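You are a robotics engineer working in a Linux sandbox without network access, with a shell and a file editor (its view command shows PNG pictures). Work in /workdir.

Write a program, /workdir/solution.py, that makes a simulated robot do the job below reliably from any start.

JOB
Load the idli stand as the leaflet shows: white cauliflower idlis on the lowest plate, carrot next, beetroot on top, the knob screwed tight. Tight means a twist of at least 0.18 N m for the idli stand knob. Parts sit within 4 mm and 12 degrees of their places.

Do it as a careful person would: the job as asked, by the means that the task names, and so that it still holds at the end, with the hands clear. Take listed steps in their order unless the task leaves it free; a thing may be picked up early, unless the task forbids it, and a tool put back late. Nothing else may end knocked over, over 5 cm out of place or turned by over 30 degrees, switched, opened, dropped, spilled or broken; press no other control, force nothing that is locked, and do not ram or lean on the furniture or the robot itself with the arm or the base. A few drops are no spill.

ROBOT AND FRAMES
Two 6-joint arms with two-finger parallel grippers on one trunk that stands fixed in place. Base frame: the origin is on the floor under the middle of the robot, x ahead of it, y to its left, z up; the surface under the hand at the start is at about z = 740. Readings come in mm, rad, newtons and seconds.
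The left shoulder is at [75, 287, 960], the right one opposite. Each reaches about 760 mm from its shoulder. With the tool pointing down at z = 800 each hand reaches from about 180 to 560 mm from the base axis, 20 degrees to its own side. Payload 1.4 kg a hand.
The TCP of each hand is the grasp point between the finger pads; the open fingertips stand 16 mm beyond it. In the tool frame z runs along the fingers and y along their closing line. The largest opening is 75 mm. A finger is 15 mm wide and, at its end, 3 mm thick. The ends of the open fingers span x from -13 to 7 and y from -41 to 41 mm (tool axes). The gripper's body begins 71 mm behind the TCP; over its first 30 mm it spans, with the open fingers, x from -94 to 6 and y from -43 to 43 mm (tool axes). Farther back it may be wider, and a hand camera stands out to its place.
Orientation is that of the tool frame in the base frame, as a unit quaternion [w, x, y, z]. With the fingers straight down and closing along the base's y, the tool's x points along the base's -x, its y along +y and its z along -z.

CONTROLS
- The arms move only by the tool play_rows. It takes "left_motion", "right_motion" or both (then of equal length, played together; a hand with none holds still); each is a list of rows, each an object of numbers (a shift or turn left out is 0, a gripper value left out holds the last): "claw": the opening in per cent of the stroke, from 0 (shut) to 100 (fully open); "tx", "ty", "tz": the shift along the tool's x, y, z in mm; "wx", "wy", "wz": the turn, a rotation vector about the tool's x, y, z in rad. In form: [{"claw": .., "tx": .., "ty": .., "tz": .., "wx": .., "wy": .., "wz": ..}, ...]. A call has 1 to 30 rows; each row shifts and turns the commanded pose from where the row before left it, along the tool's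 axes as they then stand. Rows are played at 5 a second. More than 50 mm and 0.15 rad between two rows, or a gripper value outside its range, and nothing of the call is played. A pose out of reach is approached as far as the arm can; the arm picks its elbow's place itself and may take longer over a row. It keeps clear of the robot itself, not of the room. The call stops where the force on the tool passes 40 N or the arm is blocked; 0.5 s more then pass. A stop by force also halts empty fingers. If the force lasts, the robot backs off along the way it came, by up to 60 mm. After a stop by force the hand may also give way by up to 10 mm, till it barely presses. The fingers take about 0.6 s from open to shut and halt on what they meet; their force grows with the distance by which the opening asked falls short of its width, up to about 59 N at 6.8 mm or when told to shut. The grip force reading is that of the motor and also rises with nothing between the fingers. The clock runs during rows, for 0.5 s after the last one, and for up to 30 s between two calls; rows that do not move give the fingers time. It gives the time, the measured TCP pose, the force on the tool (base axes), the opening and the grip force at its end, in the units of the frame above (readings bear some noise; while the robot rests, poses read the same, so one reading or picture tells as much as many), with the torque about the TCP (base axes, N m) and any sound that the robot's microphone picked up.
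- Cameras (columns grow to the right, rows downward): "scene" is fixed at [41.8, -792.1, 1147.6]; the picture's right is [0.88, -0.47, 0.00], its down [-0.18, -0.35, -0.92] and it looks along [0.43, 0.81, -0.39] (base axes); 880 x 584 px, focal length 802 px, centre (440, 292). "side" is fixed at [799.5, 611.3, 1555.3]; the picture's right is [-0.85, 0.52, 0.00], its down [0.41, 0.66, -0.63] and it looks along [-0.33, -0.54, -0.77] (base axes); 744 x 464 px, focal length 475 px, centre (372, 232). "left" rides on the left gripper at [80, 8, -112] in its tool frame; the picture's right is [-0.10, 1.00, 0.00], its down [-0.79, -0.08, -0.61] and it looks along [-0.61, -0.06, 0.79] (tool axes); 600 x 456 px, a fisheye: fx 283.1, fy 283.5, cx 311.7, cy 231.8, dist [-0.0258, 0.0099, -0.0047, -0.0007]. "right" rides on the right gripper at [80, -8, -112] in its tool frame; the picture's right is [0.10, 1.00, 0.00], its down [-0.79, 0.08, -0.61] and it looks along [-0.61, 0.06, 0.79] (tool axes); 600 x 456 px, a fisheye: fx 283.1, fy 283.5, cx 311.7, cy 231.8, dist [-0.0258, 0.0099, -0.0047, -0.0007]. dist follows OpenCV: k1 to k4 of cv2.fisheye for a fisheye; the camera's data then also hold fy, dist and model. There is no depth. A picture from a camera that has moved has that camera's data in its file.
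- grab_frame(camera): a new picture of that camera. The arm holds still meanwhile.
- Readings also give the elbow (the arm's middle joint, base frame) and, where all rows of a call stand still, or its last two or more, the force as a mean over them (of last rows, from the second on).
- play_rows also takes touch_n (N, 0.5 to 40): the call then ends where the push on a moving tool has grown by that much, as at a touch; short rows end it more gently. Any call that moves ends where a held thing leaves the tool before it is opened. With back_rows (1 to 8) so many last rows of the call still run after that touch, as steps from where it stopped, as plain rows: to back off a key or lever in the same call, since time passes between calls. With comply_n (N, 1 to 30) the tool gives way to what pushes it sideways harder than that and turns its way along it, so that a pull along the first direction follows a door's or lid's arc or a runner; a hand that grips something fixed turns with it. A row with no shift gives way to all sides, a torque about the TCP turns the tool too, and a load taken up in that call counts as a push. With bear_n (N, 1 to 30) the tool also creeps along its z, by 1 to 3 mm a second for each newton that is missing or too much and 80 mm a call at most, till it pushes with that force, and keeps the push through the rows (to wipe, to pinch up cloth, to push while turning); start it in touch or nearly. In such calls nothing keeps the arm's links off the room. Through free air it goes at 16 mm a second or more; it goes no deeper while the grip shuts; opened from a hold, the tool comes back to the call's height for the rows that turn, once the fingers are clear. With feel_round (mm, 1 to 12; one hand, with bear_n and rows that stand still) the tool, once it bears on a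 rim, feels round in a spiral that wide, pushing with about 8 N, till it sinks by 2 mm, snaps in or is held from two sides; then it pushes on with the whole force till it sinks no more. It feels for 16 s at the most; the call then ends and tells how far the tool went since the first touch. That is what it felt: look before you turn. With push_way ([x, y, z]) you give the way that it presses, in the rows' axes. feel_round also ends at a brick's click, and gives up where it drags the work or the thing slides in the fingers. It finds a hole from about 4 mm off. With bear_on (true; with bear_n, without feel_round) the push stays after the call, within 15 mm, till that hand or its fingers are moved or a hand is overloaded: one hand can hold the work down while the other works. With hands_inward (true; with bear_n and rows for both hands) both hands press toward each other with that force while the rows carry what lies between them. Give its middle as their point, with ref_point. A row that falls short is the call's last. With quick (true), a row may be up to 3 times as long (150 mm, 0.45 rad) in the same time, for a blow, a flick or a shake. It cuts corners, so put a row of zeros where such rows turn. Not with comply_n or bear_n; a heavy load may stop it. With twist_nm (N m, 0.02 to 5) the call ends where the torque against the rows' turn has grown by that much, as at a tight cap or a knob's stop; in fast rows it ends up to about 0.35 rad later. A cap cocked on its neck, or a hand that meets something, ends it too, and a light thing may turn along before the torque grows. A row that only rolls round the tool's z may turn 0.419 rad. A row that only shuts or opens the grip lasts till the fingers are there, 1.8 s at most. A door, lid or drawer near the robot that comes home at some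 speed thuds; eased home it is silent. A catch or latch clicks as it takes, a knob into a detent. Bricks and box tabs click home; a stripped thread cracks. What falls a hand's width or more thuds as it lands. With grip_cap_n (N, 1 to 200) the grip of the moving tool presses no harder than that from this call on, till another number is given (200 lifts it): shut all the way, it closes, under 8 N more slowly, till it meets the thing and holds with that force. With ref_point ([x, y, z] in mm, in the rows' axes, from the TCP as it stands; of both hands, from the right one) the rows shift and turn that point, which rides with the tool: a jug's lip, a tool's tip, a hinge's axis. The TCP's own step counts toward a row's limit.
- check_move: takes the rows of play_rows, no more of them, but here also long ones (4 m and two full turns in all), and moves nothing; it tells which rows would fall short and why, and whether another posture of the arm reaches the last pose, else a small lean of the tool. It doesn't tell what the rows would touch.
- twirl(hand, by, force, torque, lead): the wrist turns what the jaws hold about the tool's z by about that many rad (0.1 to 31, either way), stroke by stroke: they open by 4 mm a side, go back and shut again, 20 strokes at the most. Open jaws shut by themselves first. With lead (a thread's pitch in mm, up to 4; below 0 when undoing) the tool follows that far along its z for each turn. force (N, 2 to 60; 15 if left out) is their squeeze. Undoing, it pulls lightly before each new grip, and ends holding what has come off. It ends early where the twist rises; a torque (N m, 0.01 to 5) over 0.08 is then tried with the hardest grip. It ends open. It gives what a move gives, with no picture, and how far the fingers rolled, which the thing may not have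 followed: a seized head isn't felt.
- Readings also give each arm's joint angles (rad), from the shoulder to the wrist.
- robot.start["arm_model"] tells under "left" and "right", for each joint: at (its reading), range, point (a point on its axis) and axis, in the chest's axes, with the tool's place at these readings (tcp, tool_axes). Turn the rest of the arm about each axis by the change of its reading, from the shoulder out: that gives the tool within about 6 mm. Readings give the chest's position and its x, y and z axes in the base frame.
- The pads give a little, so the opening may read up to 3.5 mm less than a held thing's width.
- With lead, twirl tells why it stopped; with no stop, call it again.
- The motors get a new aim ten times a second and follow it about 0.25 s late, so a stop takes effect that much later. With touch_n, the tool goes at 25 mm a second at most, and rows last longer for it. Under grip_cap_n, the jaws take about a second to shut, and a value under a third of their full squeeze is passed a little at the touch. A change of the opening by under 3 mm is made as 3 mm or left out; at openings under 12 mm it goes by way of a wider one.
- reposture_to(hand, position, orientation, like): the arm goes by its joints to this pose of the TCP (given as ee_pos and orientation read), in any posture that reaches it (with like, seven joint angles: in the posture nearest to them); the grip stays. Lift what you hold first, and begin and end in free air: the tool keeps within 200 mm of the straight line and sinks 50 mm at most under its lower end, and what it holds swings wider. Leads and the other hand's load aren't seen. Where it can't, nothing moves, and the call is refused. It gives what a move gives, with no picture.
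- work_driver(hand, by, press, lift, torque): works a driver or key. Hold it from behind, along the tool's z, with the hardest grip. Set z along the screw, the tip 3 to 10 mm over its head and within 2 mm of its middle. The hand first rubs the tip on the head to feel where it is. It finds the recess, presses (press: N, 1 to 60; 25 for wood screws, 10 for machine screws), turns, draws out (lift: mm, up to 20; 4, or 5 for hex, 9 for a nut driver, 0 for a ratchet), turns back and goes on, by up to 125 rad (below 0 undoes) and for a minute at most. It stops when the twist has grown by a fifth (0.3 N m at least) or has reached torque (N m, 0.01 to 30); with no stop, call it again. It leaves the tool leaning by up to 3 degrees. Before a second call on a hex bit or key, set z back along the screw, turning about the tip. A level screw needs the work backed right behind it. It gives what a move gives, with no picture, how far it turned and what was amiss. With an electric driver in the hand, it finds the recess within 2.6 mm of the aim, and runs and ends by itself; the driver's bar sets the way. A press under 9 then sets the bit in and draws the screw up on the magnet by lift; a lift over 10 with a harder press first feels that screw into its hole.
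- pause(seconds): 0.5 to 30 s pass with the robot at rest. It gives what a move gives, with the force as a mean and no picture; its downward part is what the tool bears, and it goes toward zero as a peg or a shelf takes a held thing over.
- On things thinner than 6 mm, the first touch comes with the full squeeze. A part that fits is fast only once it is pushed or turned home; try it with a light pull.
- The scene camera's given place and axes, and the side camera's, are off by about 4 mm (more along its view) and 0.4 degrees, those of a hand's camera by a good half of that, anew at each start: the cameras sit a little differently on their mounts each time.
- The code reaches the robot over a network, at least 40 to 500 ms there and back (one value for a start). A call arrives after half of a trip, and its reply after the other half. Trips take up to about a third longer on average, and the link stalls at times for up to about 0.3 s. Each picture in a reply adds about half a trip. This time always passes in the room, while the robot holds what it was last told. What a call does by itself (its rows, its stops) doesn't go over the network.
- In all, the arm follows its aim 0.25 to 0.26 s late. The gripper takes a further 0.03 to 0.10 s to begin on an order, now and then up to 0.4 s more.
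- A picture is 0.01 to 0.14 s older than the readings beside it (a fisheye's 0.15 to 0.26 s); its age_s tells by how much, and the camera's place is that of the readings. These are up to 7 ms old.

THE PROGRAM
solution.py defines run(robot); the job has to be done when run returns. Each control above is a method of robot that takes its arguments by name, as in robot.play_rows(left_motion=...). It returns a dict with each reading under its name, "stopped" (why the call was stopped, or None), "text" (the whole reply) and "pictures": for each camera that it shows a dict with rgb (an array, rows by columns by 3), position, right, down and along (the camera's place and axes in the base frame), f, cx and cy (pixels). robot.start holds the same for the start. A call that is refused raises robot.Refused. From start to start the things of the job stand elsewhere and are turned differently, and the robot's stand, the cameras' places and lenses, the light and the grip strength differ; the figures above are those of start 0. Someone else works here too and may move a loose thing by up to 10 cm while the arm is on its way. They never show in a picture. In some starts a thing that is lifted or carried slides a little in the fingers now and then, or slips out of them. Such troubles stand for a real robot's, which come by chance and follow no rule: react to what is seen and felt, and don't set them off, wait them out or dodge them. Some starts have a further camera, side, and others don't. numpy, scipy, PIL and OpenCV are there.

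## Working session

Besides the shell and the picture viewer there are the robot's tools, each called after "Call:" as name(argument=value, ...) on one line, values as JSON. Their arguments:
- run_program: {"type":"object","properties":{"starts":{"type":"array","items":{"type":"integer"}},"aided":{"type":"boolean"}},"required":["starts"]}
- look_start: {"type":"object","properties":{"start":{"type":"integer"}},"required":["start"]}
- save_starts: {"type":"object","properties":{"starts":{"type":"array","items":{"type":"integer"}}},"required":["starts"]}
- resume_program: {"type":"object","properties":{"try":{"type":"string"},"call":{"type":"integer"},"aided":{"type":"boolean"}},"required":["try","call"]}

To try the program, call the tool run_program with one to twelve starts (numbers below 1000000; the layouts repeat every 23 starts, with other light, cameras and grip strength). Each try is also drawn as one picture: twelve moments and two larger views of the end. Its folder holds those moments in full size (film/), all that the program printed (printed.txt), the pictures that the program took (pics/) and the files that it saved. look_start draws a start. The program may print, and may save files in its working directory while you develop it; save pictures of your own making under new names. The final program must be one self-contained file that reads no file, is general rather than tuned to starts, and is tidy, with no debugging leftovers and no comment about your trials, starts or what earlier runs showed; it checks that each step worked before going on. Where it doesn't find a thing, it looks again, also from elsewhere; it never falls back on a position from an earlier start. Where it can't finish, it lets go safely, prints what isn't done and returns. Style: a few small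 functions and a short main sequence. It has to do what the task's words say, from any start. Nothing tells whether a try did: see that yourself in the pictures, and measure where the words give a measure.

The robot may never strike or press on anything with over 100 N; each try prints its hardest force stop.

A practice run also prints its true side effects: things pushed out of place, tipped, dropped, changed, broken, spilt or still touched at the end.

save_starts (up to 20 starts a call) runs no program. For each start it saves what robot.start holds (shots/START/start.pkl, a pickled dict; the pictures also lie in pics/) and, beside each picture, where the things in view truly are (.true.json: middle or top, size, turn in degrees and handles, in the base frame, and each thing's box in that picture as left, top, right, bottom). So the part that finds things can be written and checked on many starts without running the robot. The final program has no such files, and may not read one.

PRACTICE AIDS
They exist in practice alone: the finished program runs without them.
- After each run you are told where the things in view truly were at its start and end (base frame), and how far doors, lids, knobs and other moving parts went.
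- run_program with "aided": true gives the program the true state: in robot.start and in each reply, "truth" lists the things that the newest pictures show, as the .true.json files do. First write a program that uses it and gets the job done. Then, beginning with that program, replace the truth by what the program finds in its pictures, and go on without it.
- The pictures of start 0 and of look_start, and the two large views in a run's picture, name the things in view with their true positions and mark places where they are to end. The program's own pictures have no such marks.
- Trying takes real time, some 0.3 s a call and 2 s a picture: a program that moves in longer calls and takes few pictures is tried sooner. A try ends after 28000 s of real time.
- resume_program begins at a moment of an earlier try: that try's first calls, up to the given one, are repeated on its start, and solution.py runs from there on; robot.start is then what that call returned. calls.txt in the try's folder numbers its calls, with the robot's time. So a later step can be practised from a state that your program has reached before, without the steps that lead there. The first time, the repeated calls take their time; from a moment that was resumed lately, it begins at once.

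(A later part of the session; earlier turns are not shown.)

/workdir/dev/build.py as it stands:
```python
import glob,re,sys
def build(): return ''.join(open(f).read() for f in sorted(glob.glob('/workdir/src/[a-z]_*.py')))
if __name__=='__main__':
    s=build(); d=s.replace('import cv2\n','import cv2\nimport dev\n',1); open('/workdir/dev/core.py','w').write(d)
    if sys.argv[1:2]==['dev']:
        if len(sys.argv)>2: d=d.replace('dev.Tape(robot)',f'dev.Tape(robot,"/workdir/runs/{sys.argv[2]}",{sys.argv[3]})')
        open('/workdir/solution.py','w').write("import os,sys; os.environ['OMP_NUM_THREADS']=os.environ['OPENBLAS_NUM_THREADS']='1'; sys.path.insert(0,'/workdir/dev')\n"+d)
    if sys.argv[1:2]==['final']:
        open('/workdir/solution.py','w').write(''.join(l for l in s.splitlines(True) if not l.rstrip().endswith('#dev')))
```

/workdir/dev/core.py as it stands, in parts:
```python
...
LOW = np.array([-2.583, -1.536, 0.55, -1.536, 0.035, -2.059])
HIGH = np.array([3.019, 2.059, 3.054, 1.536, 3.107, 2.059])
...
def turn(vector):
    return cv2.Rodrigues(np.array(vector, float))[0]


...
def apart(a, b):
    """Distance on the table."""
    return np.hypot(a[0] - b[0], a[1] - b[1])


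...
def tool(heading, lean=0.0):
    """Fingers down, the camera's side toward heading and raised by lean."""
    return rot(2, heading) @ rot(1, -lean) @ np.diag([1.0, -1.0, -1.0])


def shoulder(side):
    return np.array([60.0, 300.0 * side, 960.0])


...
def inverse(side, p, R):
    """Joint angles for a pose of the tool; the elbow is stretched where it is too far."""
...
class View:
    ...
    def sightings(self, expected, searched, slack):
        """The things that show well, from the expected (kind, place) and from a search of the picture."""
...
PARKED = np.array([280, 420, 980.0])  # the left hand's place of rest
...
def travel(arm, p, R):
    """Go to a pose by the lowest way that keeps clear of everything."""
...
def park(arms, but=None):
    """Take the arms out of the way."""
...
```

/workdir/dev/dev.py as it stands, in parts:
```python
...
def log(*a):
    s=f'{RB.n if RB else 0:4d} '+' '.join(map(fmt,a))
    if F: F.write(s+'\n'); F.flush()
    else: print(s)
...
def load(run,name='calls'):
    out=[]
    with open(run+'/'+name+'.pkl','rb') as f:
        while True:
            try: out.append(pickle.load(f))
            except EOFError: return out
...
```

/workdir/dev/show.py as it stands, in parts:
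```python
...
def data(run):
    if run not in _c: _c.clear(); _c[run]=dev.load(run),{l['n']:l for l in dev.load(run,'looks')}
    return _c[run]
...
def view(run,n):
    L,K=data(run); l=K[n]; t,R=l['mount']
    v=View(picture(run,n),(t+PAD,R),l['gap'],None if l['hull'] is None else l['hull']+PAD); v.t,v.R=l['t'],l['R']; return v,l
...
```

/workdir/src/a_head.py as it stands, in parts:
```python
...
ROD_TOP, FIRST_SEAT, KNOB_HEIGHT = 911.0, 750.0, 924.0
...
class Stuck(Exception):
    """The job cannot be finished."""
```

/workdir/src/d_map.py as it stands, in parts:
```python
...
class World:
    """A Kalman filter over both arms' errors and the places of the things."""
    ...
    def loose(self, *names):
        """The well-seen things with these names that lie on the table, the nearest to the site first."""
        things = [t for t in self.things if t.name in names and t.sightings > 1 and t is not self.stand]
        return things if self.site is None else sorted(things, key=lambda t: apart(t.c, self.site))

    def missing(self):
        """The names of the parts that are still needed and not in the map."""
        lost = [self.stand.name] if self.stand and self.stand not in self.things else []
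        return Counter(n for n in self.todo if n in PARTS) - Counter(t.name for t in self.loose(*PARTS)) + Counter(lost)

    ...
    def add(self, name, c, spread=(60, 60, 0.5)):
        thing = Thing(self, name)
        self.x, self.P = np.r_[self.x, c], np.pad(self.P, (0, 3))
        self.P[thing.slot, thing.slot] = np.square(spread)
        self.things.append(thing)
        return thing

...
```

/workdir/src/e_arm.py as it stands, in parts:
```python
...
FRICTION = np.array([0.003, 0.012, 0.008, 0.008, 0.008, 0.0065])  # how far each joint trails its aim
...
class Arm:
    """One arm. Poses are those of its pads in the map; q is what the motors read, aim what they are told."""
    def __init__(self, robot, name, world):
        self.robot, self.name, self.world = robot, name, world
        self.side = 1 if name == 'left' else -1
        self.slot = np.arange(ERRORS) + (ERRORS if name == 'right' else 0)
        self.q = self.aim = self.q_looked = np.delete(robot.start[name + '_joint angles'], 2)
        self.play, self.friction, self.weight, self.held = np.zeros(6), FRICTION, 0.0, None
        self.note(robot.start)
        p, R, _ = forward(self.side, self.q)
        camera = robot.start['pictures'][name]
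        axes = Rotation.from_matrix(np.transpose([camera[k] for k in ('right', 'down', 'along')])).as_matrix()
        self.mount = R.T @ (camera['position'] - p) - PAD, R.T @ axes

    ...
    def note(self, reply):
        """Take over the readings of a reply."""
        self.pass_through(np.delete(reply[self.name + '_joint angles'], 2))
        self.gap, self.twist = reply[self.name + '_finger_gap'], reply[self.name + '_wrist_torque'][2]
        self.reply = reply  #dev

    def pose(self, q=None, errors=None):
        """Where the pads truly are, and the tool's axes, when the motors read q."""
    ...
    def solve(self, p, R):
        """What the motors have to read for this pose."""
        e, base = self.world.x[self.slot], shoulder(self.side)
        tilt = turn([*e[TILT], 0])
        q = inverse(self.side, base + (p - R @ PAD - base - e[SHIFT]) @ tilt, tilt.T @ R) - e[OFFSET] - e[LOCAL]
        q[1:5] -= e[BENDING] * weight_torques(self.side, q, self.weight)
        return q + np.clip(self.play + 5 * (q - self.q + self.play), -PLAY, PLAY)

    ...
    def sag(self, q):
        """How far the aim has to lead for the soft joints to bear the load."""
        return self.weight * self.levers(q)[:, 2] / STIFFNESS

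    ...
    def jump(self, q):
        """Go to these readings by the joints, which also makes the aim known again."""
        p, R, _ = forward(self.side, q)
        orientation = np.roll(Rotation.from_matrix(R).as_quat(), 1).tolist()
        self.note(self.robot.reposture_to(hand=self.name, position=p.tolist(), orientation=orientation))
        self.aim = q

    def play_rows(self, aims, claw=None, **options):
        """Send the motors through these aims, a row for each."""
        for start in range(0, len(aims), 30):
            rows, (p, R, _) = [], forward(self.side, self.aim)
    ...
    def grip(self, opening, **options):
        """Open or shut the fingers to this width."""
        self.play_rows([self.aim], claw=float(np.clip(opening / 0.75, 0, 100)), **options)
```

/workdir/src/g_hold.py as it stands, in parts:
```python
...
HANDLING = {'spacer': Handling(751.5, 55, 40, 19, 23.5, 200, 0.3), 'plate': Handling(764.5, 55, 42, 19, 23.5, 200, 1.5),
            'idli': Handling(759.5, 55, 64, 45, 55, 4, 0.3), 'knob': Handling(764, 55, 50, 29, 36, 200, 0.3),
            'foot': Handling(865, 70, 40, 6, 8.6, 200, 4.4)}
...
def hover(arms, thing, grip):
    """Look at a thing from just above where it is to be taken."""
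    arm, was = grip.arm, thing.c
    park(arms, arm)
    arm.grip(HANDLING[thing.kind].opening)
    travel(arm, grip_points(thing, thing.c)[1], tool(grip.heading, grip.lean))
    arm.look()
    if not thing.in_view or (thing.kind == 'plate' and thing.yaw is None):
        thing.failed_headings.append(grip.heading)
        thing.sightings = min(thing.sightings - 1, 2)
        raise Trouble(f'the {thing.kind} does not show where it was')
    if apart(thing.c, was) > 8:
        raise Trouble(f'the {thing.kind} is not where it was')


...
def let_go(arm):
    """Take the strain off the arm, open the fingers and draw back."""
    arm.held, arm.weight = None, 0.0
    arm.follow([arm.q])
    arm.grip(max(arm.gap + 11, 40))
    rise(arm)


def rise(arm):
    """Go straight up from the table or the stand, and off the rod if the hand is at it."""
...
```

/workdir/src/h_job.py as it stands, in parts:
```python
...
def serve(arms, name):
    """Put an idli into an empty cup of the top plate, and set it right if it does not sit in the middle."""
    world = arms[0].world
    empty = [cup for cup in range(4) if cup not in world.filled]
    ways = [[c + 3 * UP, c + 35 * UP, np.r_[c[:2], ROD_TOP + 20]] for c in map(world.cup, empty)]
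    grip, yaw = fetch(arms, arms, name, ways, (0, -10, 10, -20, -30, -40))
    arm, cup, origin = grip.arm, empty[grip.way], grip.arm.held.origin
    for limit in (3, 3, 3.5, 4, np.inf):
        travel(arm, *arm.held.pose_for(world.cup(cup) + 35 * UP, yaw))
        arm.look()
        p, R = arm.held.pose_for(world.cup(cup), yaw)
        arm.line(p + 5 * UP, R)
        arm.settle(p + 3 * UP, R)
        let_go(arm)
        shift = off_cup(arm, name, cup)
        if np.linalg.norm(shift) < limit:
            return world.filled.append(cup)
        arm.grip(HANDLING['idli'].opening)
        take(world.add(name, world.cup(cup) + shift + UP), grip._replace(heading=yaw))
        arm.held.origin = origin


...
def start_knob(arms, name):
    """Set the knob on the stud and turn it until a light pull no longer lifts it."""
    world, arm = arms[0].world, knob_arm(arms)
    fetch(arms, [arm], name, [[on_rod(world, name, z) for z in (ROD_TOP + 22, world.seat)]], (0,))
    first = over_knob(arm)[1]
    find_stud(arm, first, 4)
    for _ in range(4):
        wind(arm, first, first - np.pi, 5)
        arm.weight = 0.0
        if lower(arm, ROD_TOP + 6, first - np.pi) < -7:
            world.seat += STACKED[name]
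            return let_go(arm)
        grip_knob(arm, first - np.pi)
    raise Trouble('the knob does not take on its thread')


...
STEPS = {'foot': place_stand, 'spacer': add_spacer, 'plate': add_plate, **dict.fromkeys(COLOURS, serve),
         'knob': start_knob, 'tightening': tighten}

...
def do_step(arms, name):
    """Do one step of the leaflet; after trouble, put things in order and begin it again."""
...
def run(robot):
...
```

```bash
cd /workdir && python3 - <<'E'
def sub(f,a,b):
    s=open(f).read(); assert s.count(a)==1,(f,a,s.count(a)); open(f,'w').write(s.replace(a,b))
sub('src/g_hold.py',"    arm.grip(max(arm.gap + 11, 40))\n    rise(arm)\n","    arm.grip(max(arm.gap + 11, 40))\n    with suppress(Trouble):\n        rise(arm)\n")
sub('src/h_job.py',"    park(arms, arm)\n    travel(arm, p + 35","    park(arms, arm)\n    arm.grip(HANDLING['knob'].opening)\n    travel(arm, p + 35")
sub('src/h_job.py',"first - np.pi, 5)","first - np.pi, 3)")
sub('src/h_job.py',"grip._replace(heading=yaw)","grip._replace(heading=grip.end)")
sub('src/e_arm.py',"""        self.note(self.robot.reposture_to(hand=self.name, position=p.tolist(), orientation=orientation))
        self.aim = q
""","""        try:
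            self.note(self.robot.reposture_to(hand=self.name, position=p.tolist(), orientation=orientation))
            self.aim = q
        except self.robot.Refused:
            self.aim = self.q
""")
E
cat > dev/fake.py <<'E'
"""fake.py [-v] RUN...: plans the whole job on a saved map with a kinematic robot."""
import os; os.environ['OMP_NUM_THREADS']=os.environ['OPENBLAS_NUM_THREADS']='1'
import sys,pickle,time; sys.path.insert(0,'/workdir/dev')
import dev,core; from core import *
class Dummy:
    level_plate=lambda *a:None; locate=lambda *a:(np.zeros(3),1); colour=lambda *a:None; outline=lambda *a:None
class Fake:
    class Refused(Exception): pass
    def __init__(s,start):
        s.start=start; s.r={k:v for k,v in start.items() if k!='pictures'}; s.r['stopped']=None; s.cmd={}; s.n=0; s.rows=0; s.turns=0; s.worst=[]
    def put(s,name,p,R):
        arm=s.arms[name]; s.cmd[name]=p,R; q=np.delete(s.r[name+'_joint angles'],2); t=np.clip(inverse(arm.side,p,R),LOW,HIGH); t=t-arm.sag(t)*(arm.weight>0)
        q=t+np.clip(q-t,-FRICTION,FRICTION) if arm.weight>=0 else np.clip(t-arm.sag(t),LOW,HIGH); s.r[name+'_joint angles']=np.insert(q,2,0); return q
    def reposture_to(s,hand,position,orientation):
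        s.n+=1; s.put(hand,np.array(position),Rotation.from_quat(np.roll(orientation,-1)).as_matrix()); return s.r
    def play_rows(s,**kw):
        s.n+=1; name='left' if 'left_motion' in kw else 'right'; arm=s.arms[name]; W=arm.world
        for row in kw[name+'_motion']:
            p,R=s.cmd[name]; t=np.array([row[k] for k in('tx','ty','tz')]); w=np.array([row[k] for k in('wx','wy','wz')]); s.rows+=1
            assert np.linalg.norm(t)<50 and np.linalg.norm(w)<.15,(t,w)
            s.put(name,p+R@t,R@turn(w))
            if 'claw' in row:
                g=row['claw']*.75
                if g==0:
                    kind='knob' if W.todo[0]=='tightening' else min(W.things,key=lambda t:apart(t.c,arm.pose()[0])).kind
                    g=dict(knob=32,foot=8,idli=49,spacer=21,plate=21)[kind]; s.turns+=W.todo[0]=='tightening'
                s.r[name+'_finger_gap']=g
        s.r[name+'_wrist_torque']=[0,0,.5 if s.turns>2 else .05]
        return s.r
def play(run,verbose=False,seed=0):
    M=pickle.load(open(run+'/map.pkl','rb')); e=pickle.load(open(run+'/calls.pkl','rb')); rng=np.random.default_rng(seed)
    robot=Fake(e['r']); dev.RB=robot; robot.t=0; L=[]
    dev.log=lambda *a:(L.append(a),verbose and a[0].strip() not in('settle','lower','wind','gripped','in cup') and print(robot.n,*map(dev.fmt,a)))
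    W=World(); arms=[Arm(robot,n,W) for n in('left','right')]; robot.arms={a.name:a for a in arms}
    W.x[:54]=M['x'][:54]; W.bare,W.back=M['bare'],M['back']
    for name,c,k in M['things']:
        t=W.add(name,c); t.sightings=k
    def look(arm):
        W.looks+=1
        for t in W.things:
            t.last_seen=W.looks
            if t.kind=='plate' and t.yaw is None and apart(t.c,arm.pose()[0])<50: t.yaw=rng.uniform(0,7)
        return Dummy()
    Arm.look=look
    if not hasattr(core,'lower0'): core.lower0=core.lower
    core.lower=lambda arm,z,*a:core.lower0(arm,z,*a)-12*(z==ROD_TOP+6)
    if not hasattr(core,'shift0'): core.shift0=core.shift
    core.shift=lambda arms,t,u:(L.append(('shift',t.name)),core.shift0(arms,t,u))[1]
    for a in arms: a.jump(a.solve(PARKED*[1,a.side,1],tool(np.pi,-.15)))
    t0=time.time(); end='ok'
    if W.missing(): print('missing',dict(W.missing())); W.todo=[n for n in W.todo]; 
    try:
        while W.todo:
            if W.todo[0] in W.missing() and not W.loose(W.todo[0]): raise Stuck('not in map')
            do_step(arms,W.todo[0]); W.todo.pop(0)
        park(arms)
    except (Stuck,Trouble) as x: end=f'FAIL {x} {len(W.todo)}'
    tr=[a for a in L if a[0]=='  travel']; gr=[a for a in L if a[0]==' grip']
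    print(run.split('/')[-1],end,'site',W.site[:2],[int(apart(W.site,shoulder(a.side))) for a in arms],'calls',robot.n,'rows',robot.rows,'cpu',int(time.time()-t0),'shifts',[a[1] for a in L if a[0]=='shift'],
          'tight ways',sum(a[4]==8 for a in tr),'worst grips',[(a[1],round(float(a[4]),1)) for a in sorted([a for a in gr if a[3]],key=lambda a:-a[4])[:3]],'none',sum(not a[3] for a in gr),flush=True)
    return W,L
if __name__=='__main__':
    for r in sys.argv[1:]:
        if r!='-v': play('/workdir/runs/'+r,'-v' in sys.argv)
E
python3 dev/build.py; python3 dev/fake.py -v 013_start0 | cut -c1-170
```

```text
2 site [312.  32. 740.] [[367.87 415] [416.81 400]]
2  grip spacer [276.7  23.1 755. ] [left [230.   0. 230.] 0] 3.93
3   travel left [276.7  23.1 806.5] margin 25 height 0 ends [101.40 32.41]
7   travel left [456.  120.  806.5] margin 25 height 850 ends [32.40 49.95]
13  grip knob [354.8  15.3 764.9] [left [110.   0. 110.] 0] 3.10
14   travel left [354.8  15.3 819.9] margin 25 height 900 ends [36.13 37.85]
18   travel left [280. 420. 819.] margin 25 height 900 ends [54.85 55.88]
24  grip spacer [273.9 -25.4 754.8] [right [140.   0. 140.] 0] 3.99
24   travel left [280. 420. 980.] margin 25 height 0 ends [30.37 101.29]
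27   travel right [273.9 -25.4 806.3] margin 25 height 0 ends [101.42 18.98]
31   travel right [436.  -80.  806.5] margin 25 height 0 ends [18.97 41.63]
37  grip spacer [345.6 -64.4 754.7] [left [170.   0. 170.] 0] 3.97
37   travel right [ 280. -420.  980.] margin 25 height 0 ends [32.52 101.29]
40   travel left [345.6 -64.4 806.2] margin 25 height 900 ends [101.29 41.48]
44   travel left [288.2 352.  806.5] margin 25 height 900 ends [51.50 14.56]
50  grip foot [473.7  15.4 742.3] [right [230. -35. 230.] 0] 3.10
50   travel left [280. 420. 980.] margin 25 height 0 ends [14.49 101.29]
53   travel right [473.7  15.4 934.8] margin 25 height 0 ends [101.29 16.53]
57   travel right [311.9  31.9 920. ] margin 25 height 0 ends [54.86 53.14]
63  grip spacer [436.1 -80.3 755. ] [left [240.  25. 240.] 0] 5.42
63   travel right [ 280. -420.  980.] margin 25 height 965 ends [16.89 101.29]
66   travel left [436.1 -80.3 806.5] margin 25 height 0 ends [101.30 39.92]
70   travel left [310.7  30.4 944.5] margin 25 height 965 ends [40.92 20.32]
78  grip plate [319.7 226.8 754.2] [left [230.  25. 230.] 0] 4.77
79   travel left [319.7 226.8 819.7] margin 25 height 900 ends [19.05 40.98]
80  grip plate [319.7 226.8 754.2] [left [270.  25. 240.] 0] 4.52
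81   travel left [319.7 226.8 819.7] margin 25 height 0 ends [40.99 40.97]
85   travel left [310.4  29.8 957.5] margin 25 height 965 ends [49.17 35.24]
93  plate at [310.5  30.  780. ] 50.00
93  grip white [ 480.8 -299.2  757.2] [right [120.   0. 130.] 0] 5.63
93   travel left [280. 420. 980.] margin 25 height 0 ends [18.32 101.29]
96   travel right [ 480.8 -299.2  814.3] margin 25 height 0 ends [100.97 33.97]
100   travel right [314.7 -18.3 821.1] margin 25 height 850 ends [26.81 8.18]
106  grip white [ 408.9 -375.8  757.4] [right [140. -10. 220.] 0] 6.46
107   travel right [ 408.9 -375.8  814.5] margin 25 height 0 ends [23.54 32.90]
111   travel right [358.7  34.2 821.1] margin 25 height 0 ends [26.95 8.15]
117  grip white [ 405.1 -225.9  757.4] [right [180. -10. 230.] 0] 8.04
118   travel right [ 405.1 -225.9  814.5] margin 25 height 0 ends [10.62 32.90]
122   travel right [306.2  78.4 821.1] margin 8 height 965 ends [27.00 4.41]
128  grip white [ 329.3 -152.9  757.5] [right [220. -10. 320.] 0] 8.00
129   travel right [ 329.3 -152.9  814.6] margin 25 height 965 ends [4.97 32.90]
133   travel right [262.2  25.8 821.1] margin 8 height 965 ends [27.06 4.39]
139  grip spacer [456.  120.1 755. ] [left [240.  20. 230.] 0] 6.13
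139   travel right [ 280. -420.  980.] margin 25 height 965 ends [5.21 101.29]
142   travel left [456.  120.1 806.5] margin 25 height 0 ends [101.28 40.11]
146   travel left [310.6  30.2 944.5] margin 25 height 965 ends [54.15 20.33]
154  grip plate [512.4 232.5 753.7] [left [260.  20. 230.] 0] 4.24
155   travel left [512.4 232.5 819.2] margin 25 height 900 ends [19.23 41.15]
156  grip plate [512.4 232.5 753.7] [left [80. 20. 20.] 0] 4.08
157   travel left [512.4 232.5 819.2] margin 25 height 0 ends [41.15 41.15]
161   travel left [310.8  30.2 957.5] margin 25 height 965 ends [42.84 35.42]
169  plate at [310.5  30.  824. ] 50.00
169  grip carrot [ 477.  -149.2  757.5] [right [230.   0. 120.] 0] 5.20
169   travel left [280. 420. 980.] margin 25 height 0 ends [18.44 101.29]
172   travel right [ 477.  -149.2  814.6] margin 25 height 0 ends [101.28 33.98]
176   travel right [314.6 -18.1 865.1] margin 25 height 850 ends [27.00 7.46]
182  grip carrot [ 406.8 -300.9  757.5] [right [210. -10. 220.] 0] 5.61
183   travel right [ 406.8 -300.9  814.6] margin 25 height 0 ends [28.75 32.90]
187   travel right [358.8  34.3 865.1] margin 25 height 850 ends [27.21 8.15]
193  grip carrot [ 335.1 -377.7  757.4] [right [250. -10. 260.] 0] 5.79
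194   travel right [ 335.1 -377.7  814.5] margin 25 height 900 ends [18.22 32.90]
198   travel right [306.3  78.6 865.1] margin 25 height 1000 ends [28.00 7.81]
205  grip carrot [ 331.2 -227.9  757.5] [right [290. -10. 320.] 0] 7.13
206   travel right [ 331.2 -227.9  814.6] margin 25 height 965 ends [30.14 32.90]
210   travel right [262.2  25.8 865.1] margin 8 height 965 ends [27.75 7.40]
216  grip spacer [ 229.1 -203.9  754.9] [left [220.  20. 230.] 0] 6.46
216   travel right [ 280. -420.  980.] margin 25 height 965 ends [13.22 101.29]
219   travel left [ 229.1 -203.9  806.4] margin 25 height 0 ends [101.28 33.94]
223   travel left [310.4  30.  944.5] margin 25 height 965 ends [33.81 20.33]
231  grip plate [410.4 386.7 753.8] [left [250.  20. 230.] 0] 4.02
232   travel left [410.4 386.7 819.3] margin 25 height 0 ends [19.19 41.16]
233  grip plate [410.4 386.7 753.8] [left [300.  20. 240.] 0] 3.83
234   travel left [410.4 386.7 819.3] margin 25 height 0 ends [41.16 41.15]
238   travel left [310.3  29.8 957.5] margin 25 height 965 ends [38.56 35.41]
246  plate at [310.5  30.  868. ] 50.00
246  grip beetroot [ 482.8 -374.   757.2] [right [120.   0. 120.] 0] 4.76
246   travel left [280. 420. 980.] margin 25 height 0 ends [18.49 101.29]
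249   travel right [ 482.8 -374.   814.3] margin 25 height 0 ends [101.28 33.98]
253   travel right [314.5 -18.  909.1] margin 25 height 850 ends [63.82 7.46]
259  grip beetroot [ 478.9 -224.   757.5] [right [280.   0. 340.] 2] 4.91
260   travel right [ 478.9 -224.   814.6] margin 25 height 900 ends [29.98 33.97]
264   travel right [262.1  25.8 909.1] margin 25 height 965 ends [51.87 7.45]
270  grip beetroot [ 403.2 -151.2  757.7] [right [230. -10. 230.] 0] 5.58
271   travel right [ 403.2 -151.2  814.8] margin 25 height 965 ends [30.67 32.90]
275   travel right [358.8  34.3 909.1] margin 25 height 965 ends [64.29 7.38]
281  grip beetroot [ 333.1 -302.7  757.3] [right [260. -10. 260.] 0] 5.78
282   travel right [ 333.1 -302.7  814.4] margin 25 height 965 ends [20.71 32.90]
286   travel right [306.2  78.5 909.1] margin 25 height 965 ends [63.93 7.82]
292  grip spacer [288. 352. 755.] [left [200.  20. 230.] 0] 6.16
292   travel right [ 280. -420.  980.] margin 25 height 965 ends [33.40 101.29]
295   travel left [288.  352.  806.5] margin 25 height 0 ends [101.27 35.62]
299   travel left [310.4  30.  944.5] margin 25 height 965 ends [40.52 20.33]
307  grip knob [280.  419.9 764. ] [left [240.   0. 240.] 0] 3.72
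308   travel left [280.  419.9 819. ] margin 25 height 0 ends [21.98 37.84]
312   travel left [310.4  30.  957. ] margin 25 height 965 ends [47.99 22.90]
321   travel left [310.5  30.  959. ] margin 25 height 1000 ends [16.79 15.11]
351   travel left [280. 420. 980.] margin 25 height 0 ends [12.76 101.29]
013_start0 ok site [312.  32.] [367, 416] calls 353 rows 1842 cpu 19 shifts ['spacer', 'knob', 'spacer', 'spacer'] tight ways 3 worst grips [('white', 8.0), ('white', 8.0
```

```bash
cd /workdir && (python3 dev/fake.py 013_start{1,2,3,4,5} > tmp/o1.txt 2>&1 & python3 dev/fake.py 013_start{6,7,8,9,10,11} > tmp/o2.txt 2>&1; wait); cat tmp/o1.txt tmp/o2.txt | cut -c1-330
```

```text
013_start1 ok site [312. -16.] [404, 379] calls 327 rows 1755 cpu 17 shifts ['spacer', 'spacer'] tight ways 5 worst grips [('white', 8.2), ('white', 8.2), ('carrot', 7.7)] none 1
missing {'beetroot': 1}
013_start2 FAIL not in map 4 site [316. -68.] [448, 345] calls 276 rows 1565 cpu 17 shifts ['knob'] tight ways 6 worst grips [('spacer', 9.2), ('spacer', 7.7), ('white', 7.5)] none 2
013_start3 ok site [312.  -8.] [397, 385] calls 360 rows 1872 cpu 20 shifts ['spacer', 'spacer', 'knob', 'spacer'] tight ways 5 worst grips [('white', 8.0), ('carrot', 7.0), ('spacer', 6.9)] none 0
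missing {'plate': 2, 'beetroot': 1}
013_start4 FAIL not in map 14 site [328.  32.] [379, 426] calls 204 rows 1104 cpu 10 shifts ['spacer', 'spacer', 'spacer'] tight ways 4 worst grips [('white', 7.2), ('spacer', 7.0), ('white', 6.6)] none 0
013_start5 ok site [356.  20.] [407, 435] calls 353 rows 1865 cpu 18 shifts ['spacer', 'spacer', 'spacer', 'knob'] tight ways 5 worst grips [('white', 8.8), ('white', 8.1), ('spacer', 7.9)] none 4
013_start6 ok site [312.  32.] [367, 416] calls 331 rows 1747 cpu 17 shifts ['spacer', 'spacer', 'knob'] tight ways 5 worst grips [('white', 8.6), ('white', 8.5), ('white', 8.0)] none 1
013_start7 ok site [312. -40.] [423, 362] calls 366 rows 1908 cpu 20 shifts ['spacer', 'spacer', 'spacer', 'spacer', 'knob'] tight ways 4 worst grips [('plate', 10.3), ('white', 8.2), ('carrot', 7.0)] none 5
013_start8 ok site [312.  76.] [337, 452] calls 344 rows 1878 cpu 19 shifts ['spacer', 'spacer', 'knob'] tight ways 7 worst grips [('white', 8.9), ('white', 8.3), ('carrot', 7.5)] none 0
013_start9 ok site [312.   0.] [391, 391] calls 343 rows 1801 cpu 20 shifts ['spacer', 'knob', 'spacer'] tight ways 5 worst grips [('white', 7.9), ('spacer', 7.5), ('carrot', 6.9)] none 0
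013_start10 ok site [352.  52.] [383, 457] calls 348 rows 1835 cpu 19 shifts ['spacer', 'spacer', 'spacer', 'knob'] tight ways 5 worst grips [('white', 9.0), ('white', 7.7), ('spacer', 7.3)] none 1
missing {'carrot': 1, 'beetroot': 1}
013_start11 FAIL not in map 10 site [312. -84.] [459, 331] calls 255 rows 1386 cpu 13 shifts ['spacer', 'spacer', 'spacer'] tight ways 4 worst grips [('white', 7.7), ('white', 7.2), ('spacer', 6.8)] none 0
```

```bash
cd /workdir && cat > tmp/t.py <<'E'
import sys,re; sys.path.insert(0,'/workdir/dev')
from show import *
import time
for r in range(12):
    run=f'/workdir/runs/013_start{r}'; L,K=data(run)
    for line in open(run+'/log.txt'):
        if 'plate at' not in line: continue
        n=int(line.split()[0])-1
        v,l=view(run,n); t=time.time()
        S=v.sightings([('plate',l['stand'])],[],5)
        print(r,n,line.split()[-2],[(s.c-l['stand'],s.axes is not None,np.sqrt(np.diag(s.cov))) for s in S],round(time.time()-t,2))
E
python3 tmp/t.py
```

```text
0 168 True [(array([0.1, 0.1, 0. ]), True, array([0.3, 0.3, 1.1]))] 0.02
0 281 True [(array([ 0.1,  0.1, -0. ]), True, array([0.4, 0.5, 1.8]))] 0.01
0 388 True [(array([ 0. , -0.2, -0.2]), True, array([0.3, 0.3, 0.6]))] 0.01
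1 131 True [(array([-0.1,  0. ,  0.1]), True, array([0.3, 0.3, 1.1]))] 0.01
1 267 True [(array([0.1, 0.1, 0.2]), True, array([0.4, 0.5, 1.8]))] 0.01
2 421 False [(array([-1.1, -0.1, -0.2]), True, array([0.4, 0.3, 1.2]))] 0.01
3 170 True [(array([ 0. ,  0.1, -0.3]), True, array([0.3, 0.3, 1.1]))] 0.01
3 312 True [(array([ 0. , -0.1,  0.3]), True, array([0.3, 0.3, 0.8]))] 0.01
3 443 True [(array([-0. , -0.2, -0. ]), True, array([0.3, 0.3, 0.6]))] 0.02
4 176 True [(array([0.1, 0.1, 0.3]), True, array([0.4, 0.4, 1.4]))] 0.01
5 139 True [(array([ 0.2,  0.2, -0.1]), True, array([0.4, 0.4, 1.3]))] 0.01
5 249 True [(array([ 0.2,  0.1, -0.3]), True, array([0.3, 0.3, 0.9]))] 0.01
5 358 False [(array([ 0.8, -0.3,  0.2]), True, array([0.3, 0.3, 0.6]))] 0.02
6 122 False [(array([-0.9, -0.6, -0.9]), True, array([0.3, 0.3, 1.1]))] 0.01
6 261 False [(array([-0.5,  0.2, -0.2]), True, array([0.3, 0.3, 0.9]))] 0.01
7 200 False [(array([-4.6, -2.8, -1. ]), True, array([0.3, 0.3, 1.1]))] 0.02
8 154 True [(array([ 0.1, -0. , -0.5]), True, array([0.4, 0.4, 1.6]))] 0.01
8 273 False [(array([-0.2, -0.2, -1.3]), True, array([0.3, 0.3, 0.9]))] 0.01
8 389 False [(array([ 0.7, -0.4, -0.7]), True, array([0.3, 0.3, 0.6]))] 0.01
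9 158 True [(array([-0. , -0.1,  0.2]), True, array([0.3, 0.3, 1.1]))] 0.01
9 298 True [(array([0. , 0.1, 0.4]), True, array([0.4, 0.5, 1.7]))] 0.01
9 419 True [(array([-0.1, -0.1,  0.1]), True, array([0.3, 0.3, 0.6]))] 0.01
10 139 True [(array([0.1, 0.1, 0.6]), True, array([0.4, 0.4, 1.3]))] 0.01
10 282 True [(array([0.2, 0.1, 0. ]), True, array([0.3, 0.3, 0.9]))] 0.01
10 476 True [(array([ 0. , -0.1,  0.2]), True, array([0.3, 0.3, 0.7]))] 0.01
```

```bash
cd /workdir && python3 dev/build.py dev && cp -r src tmp/src_v3
```

```text
(no output)
```

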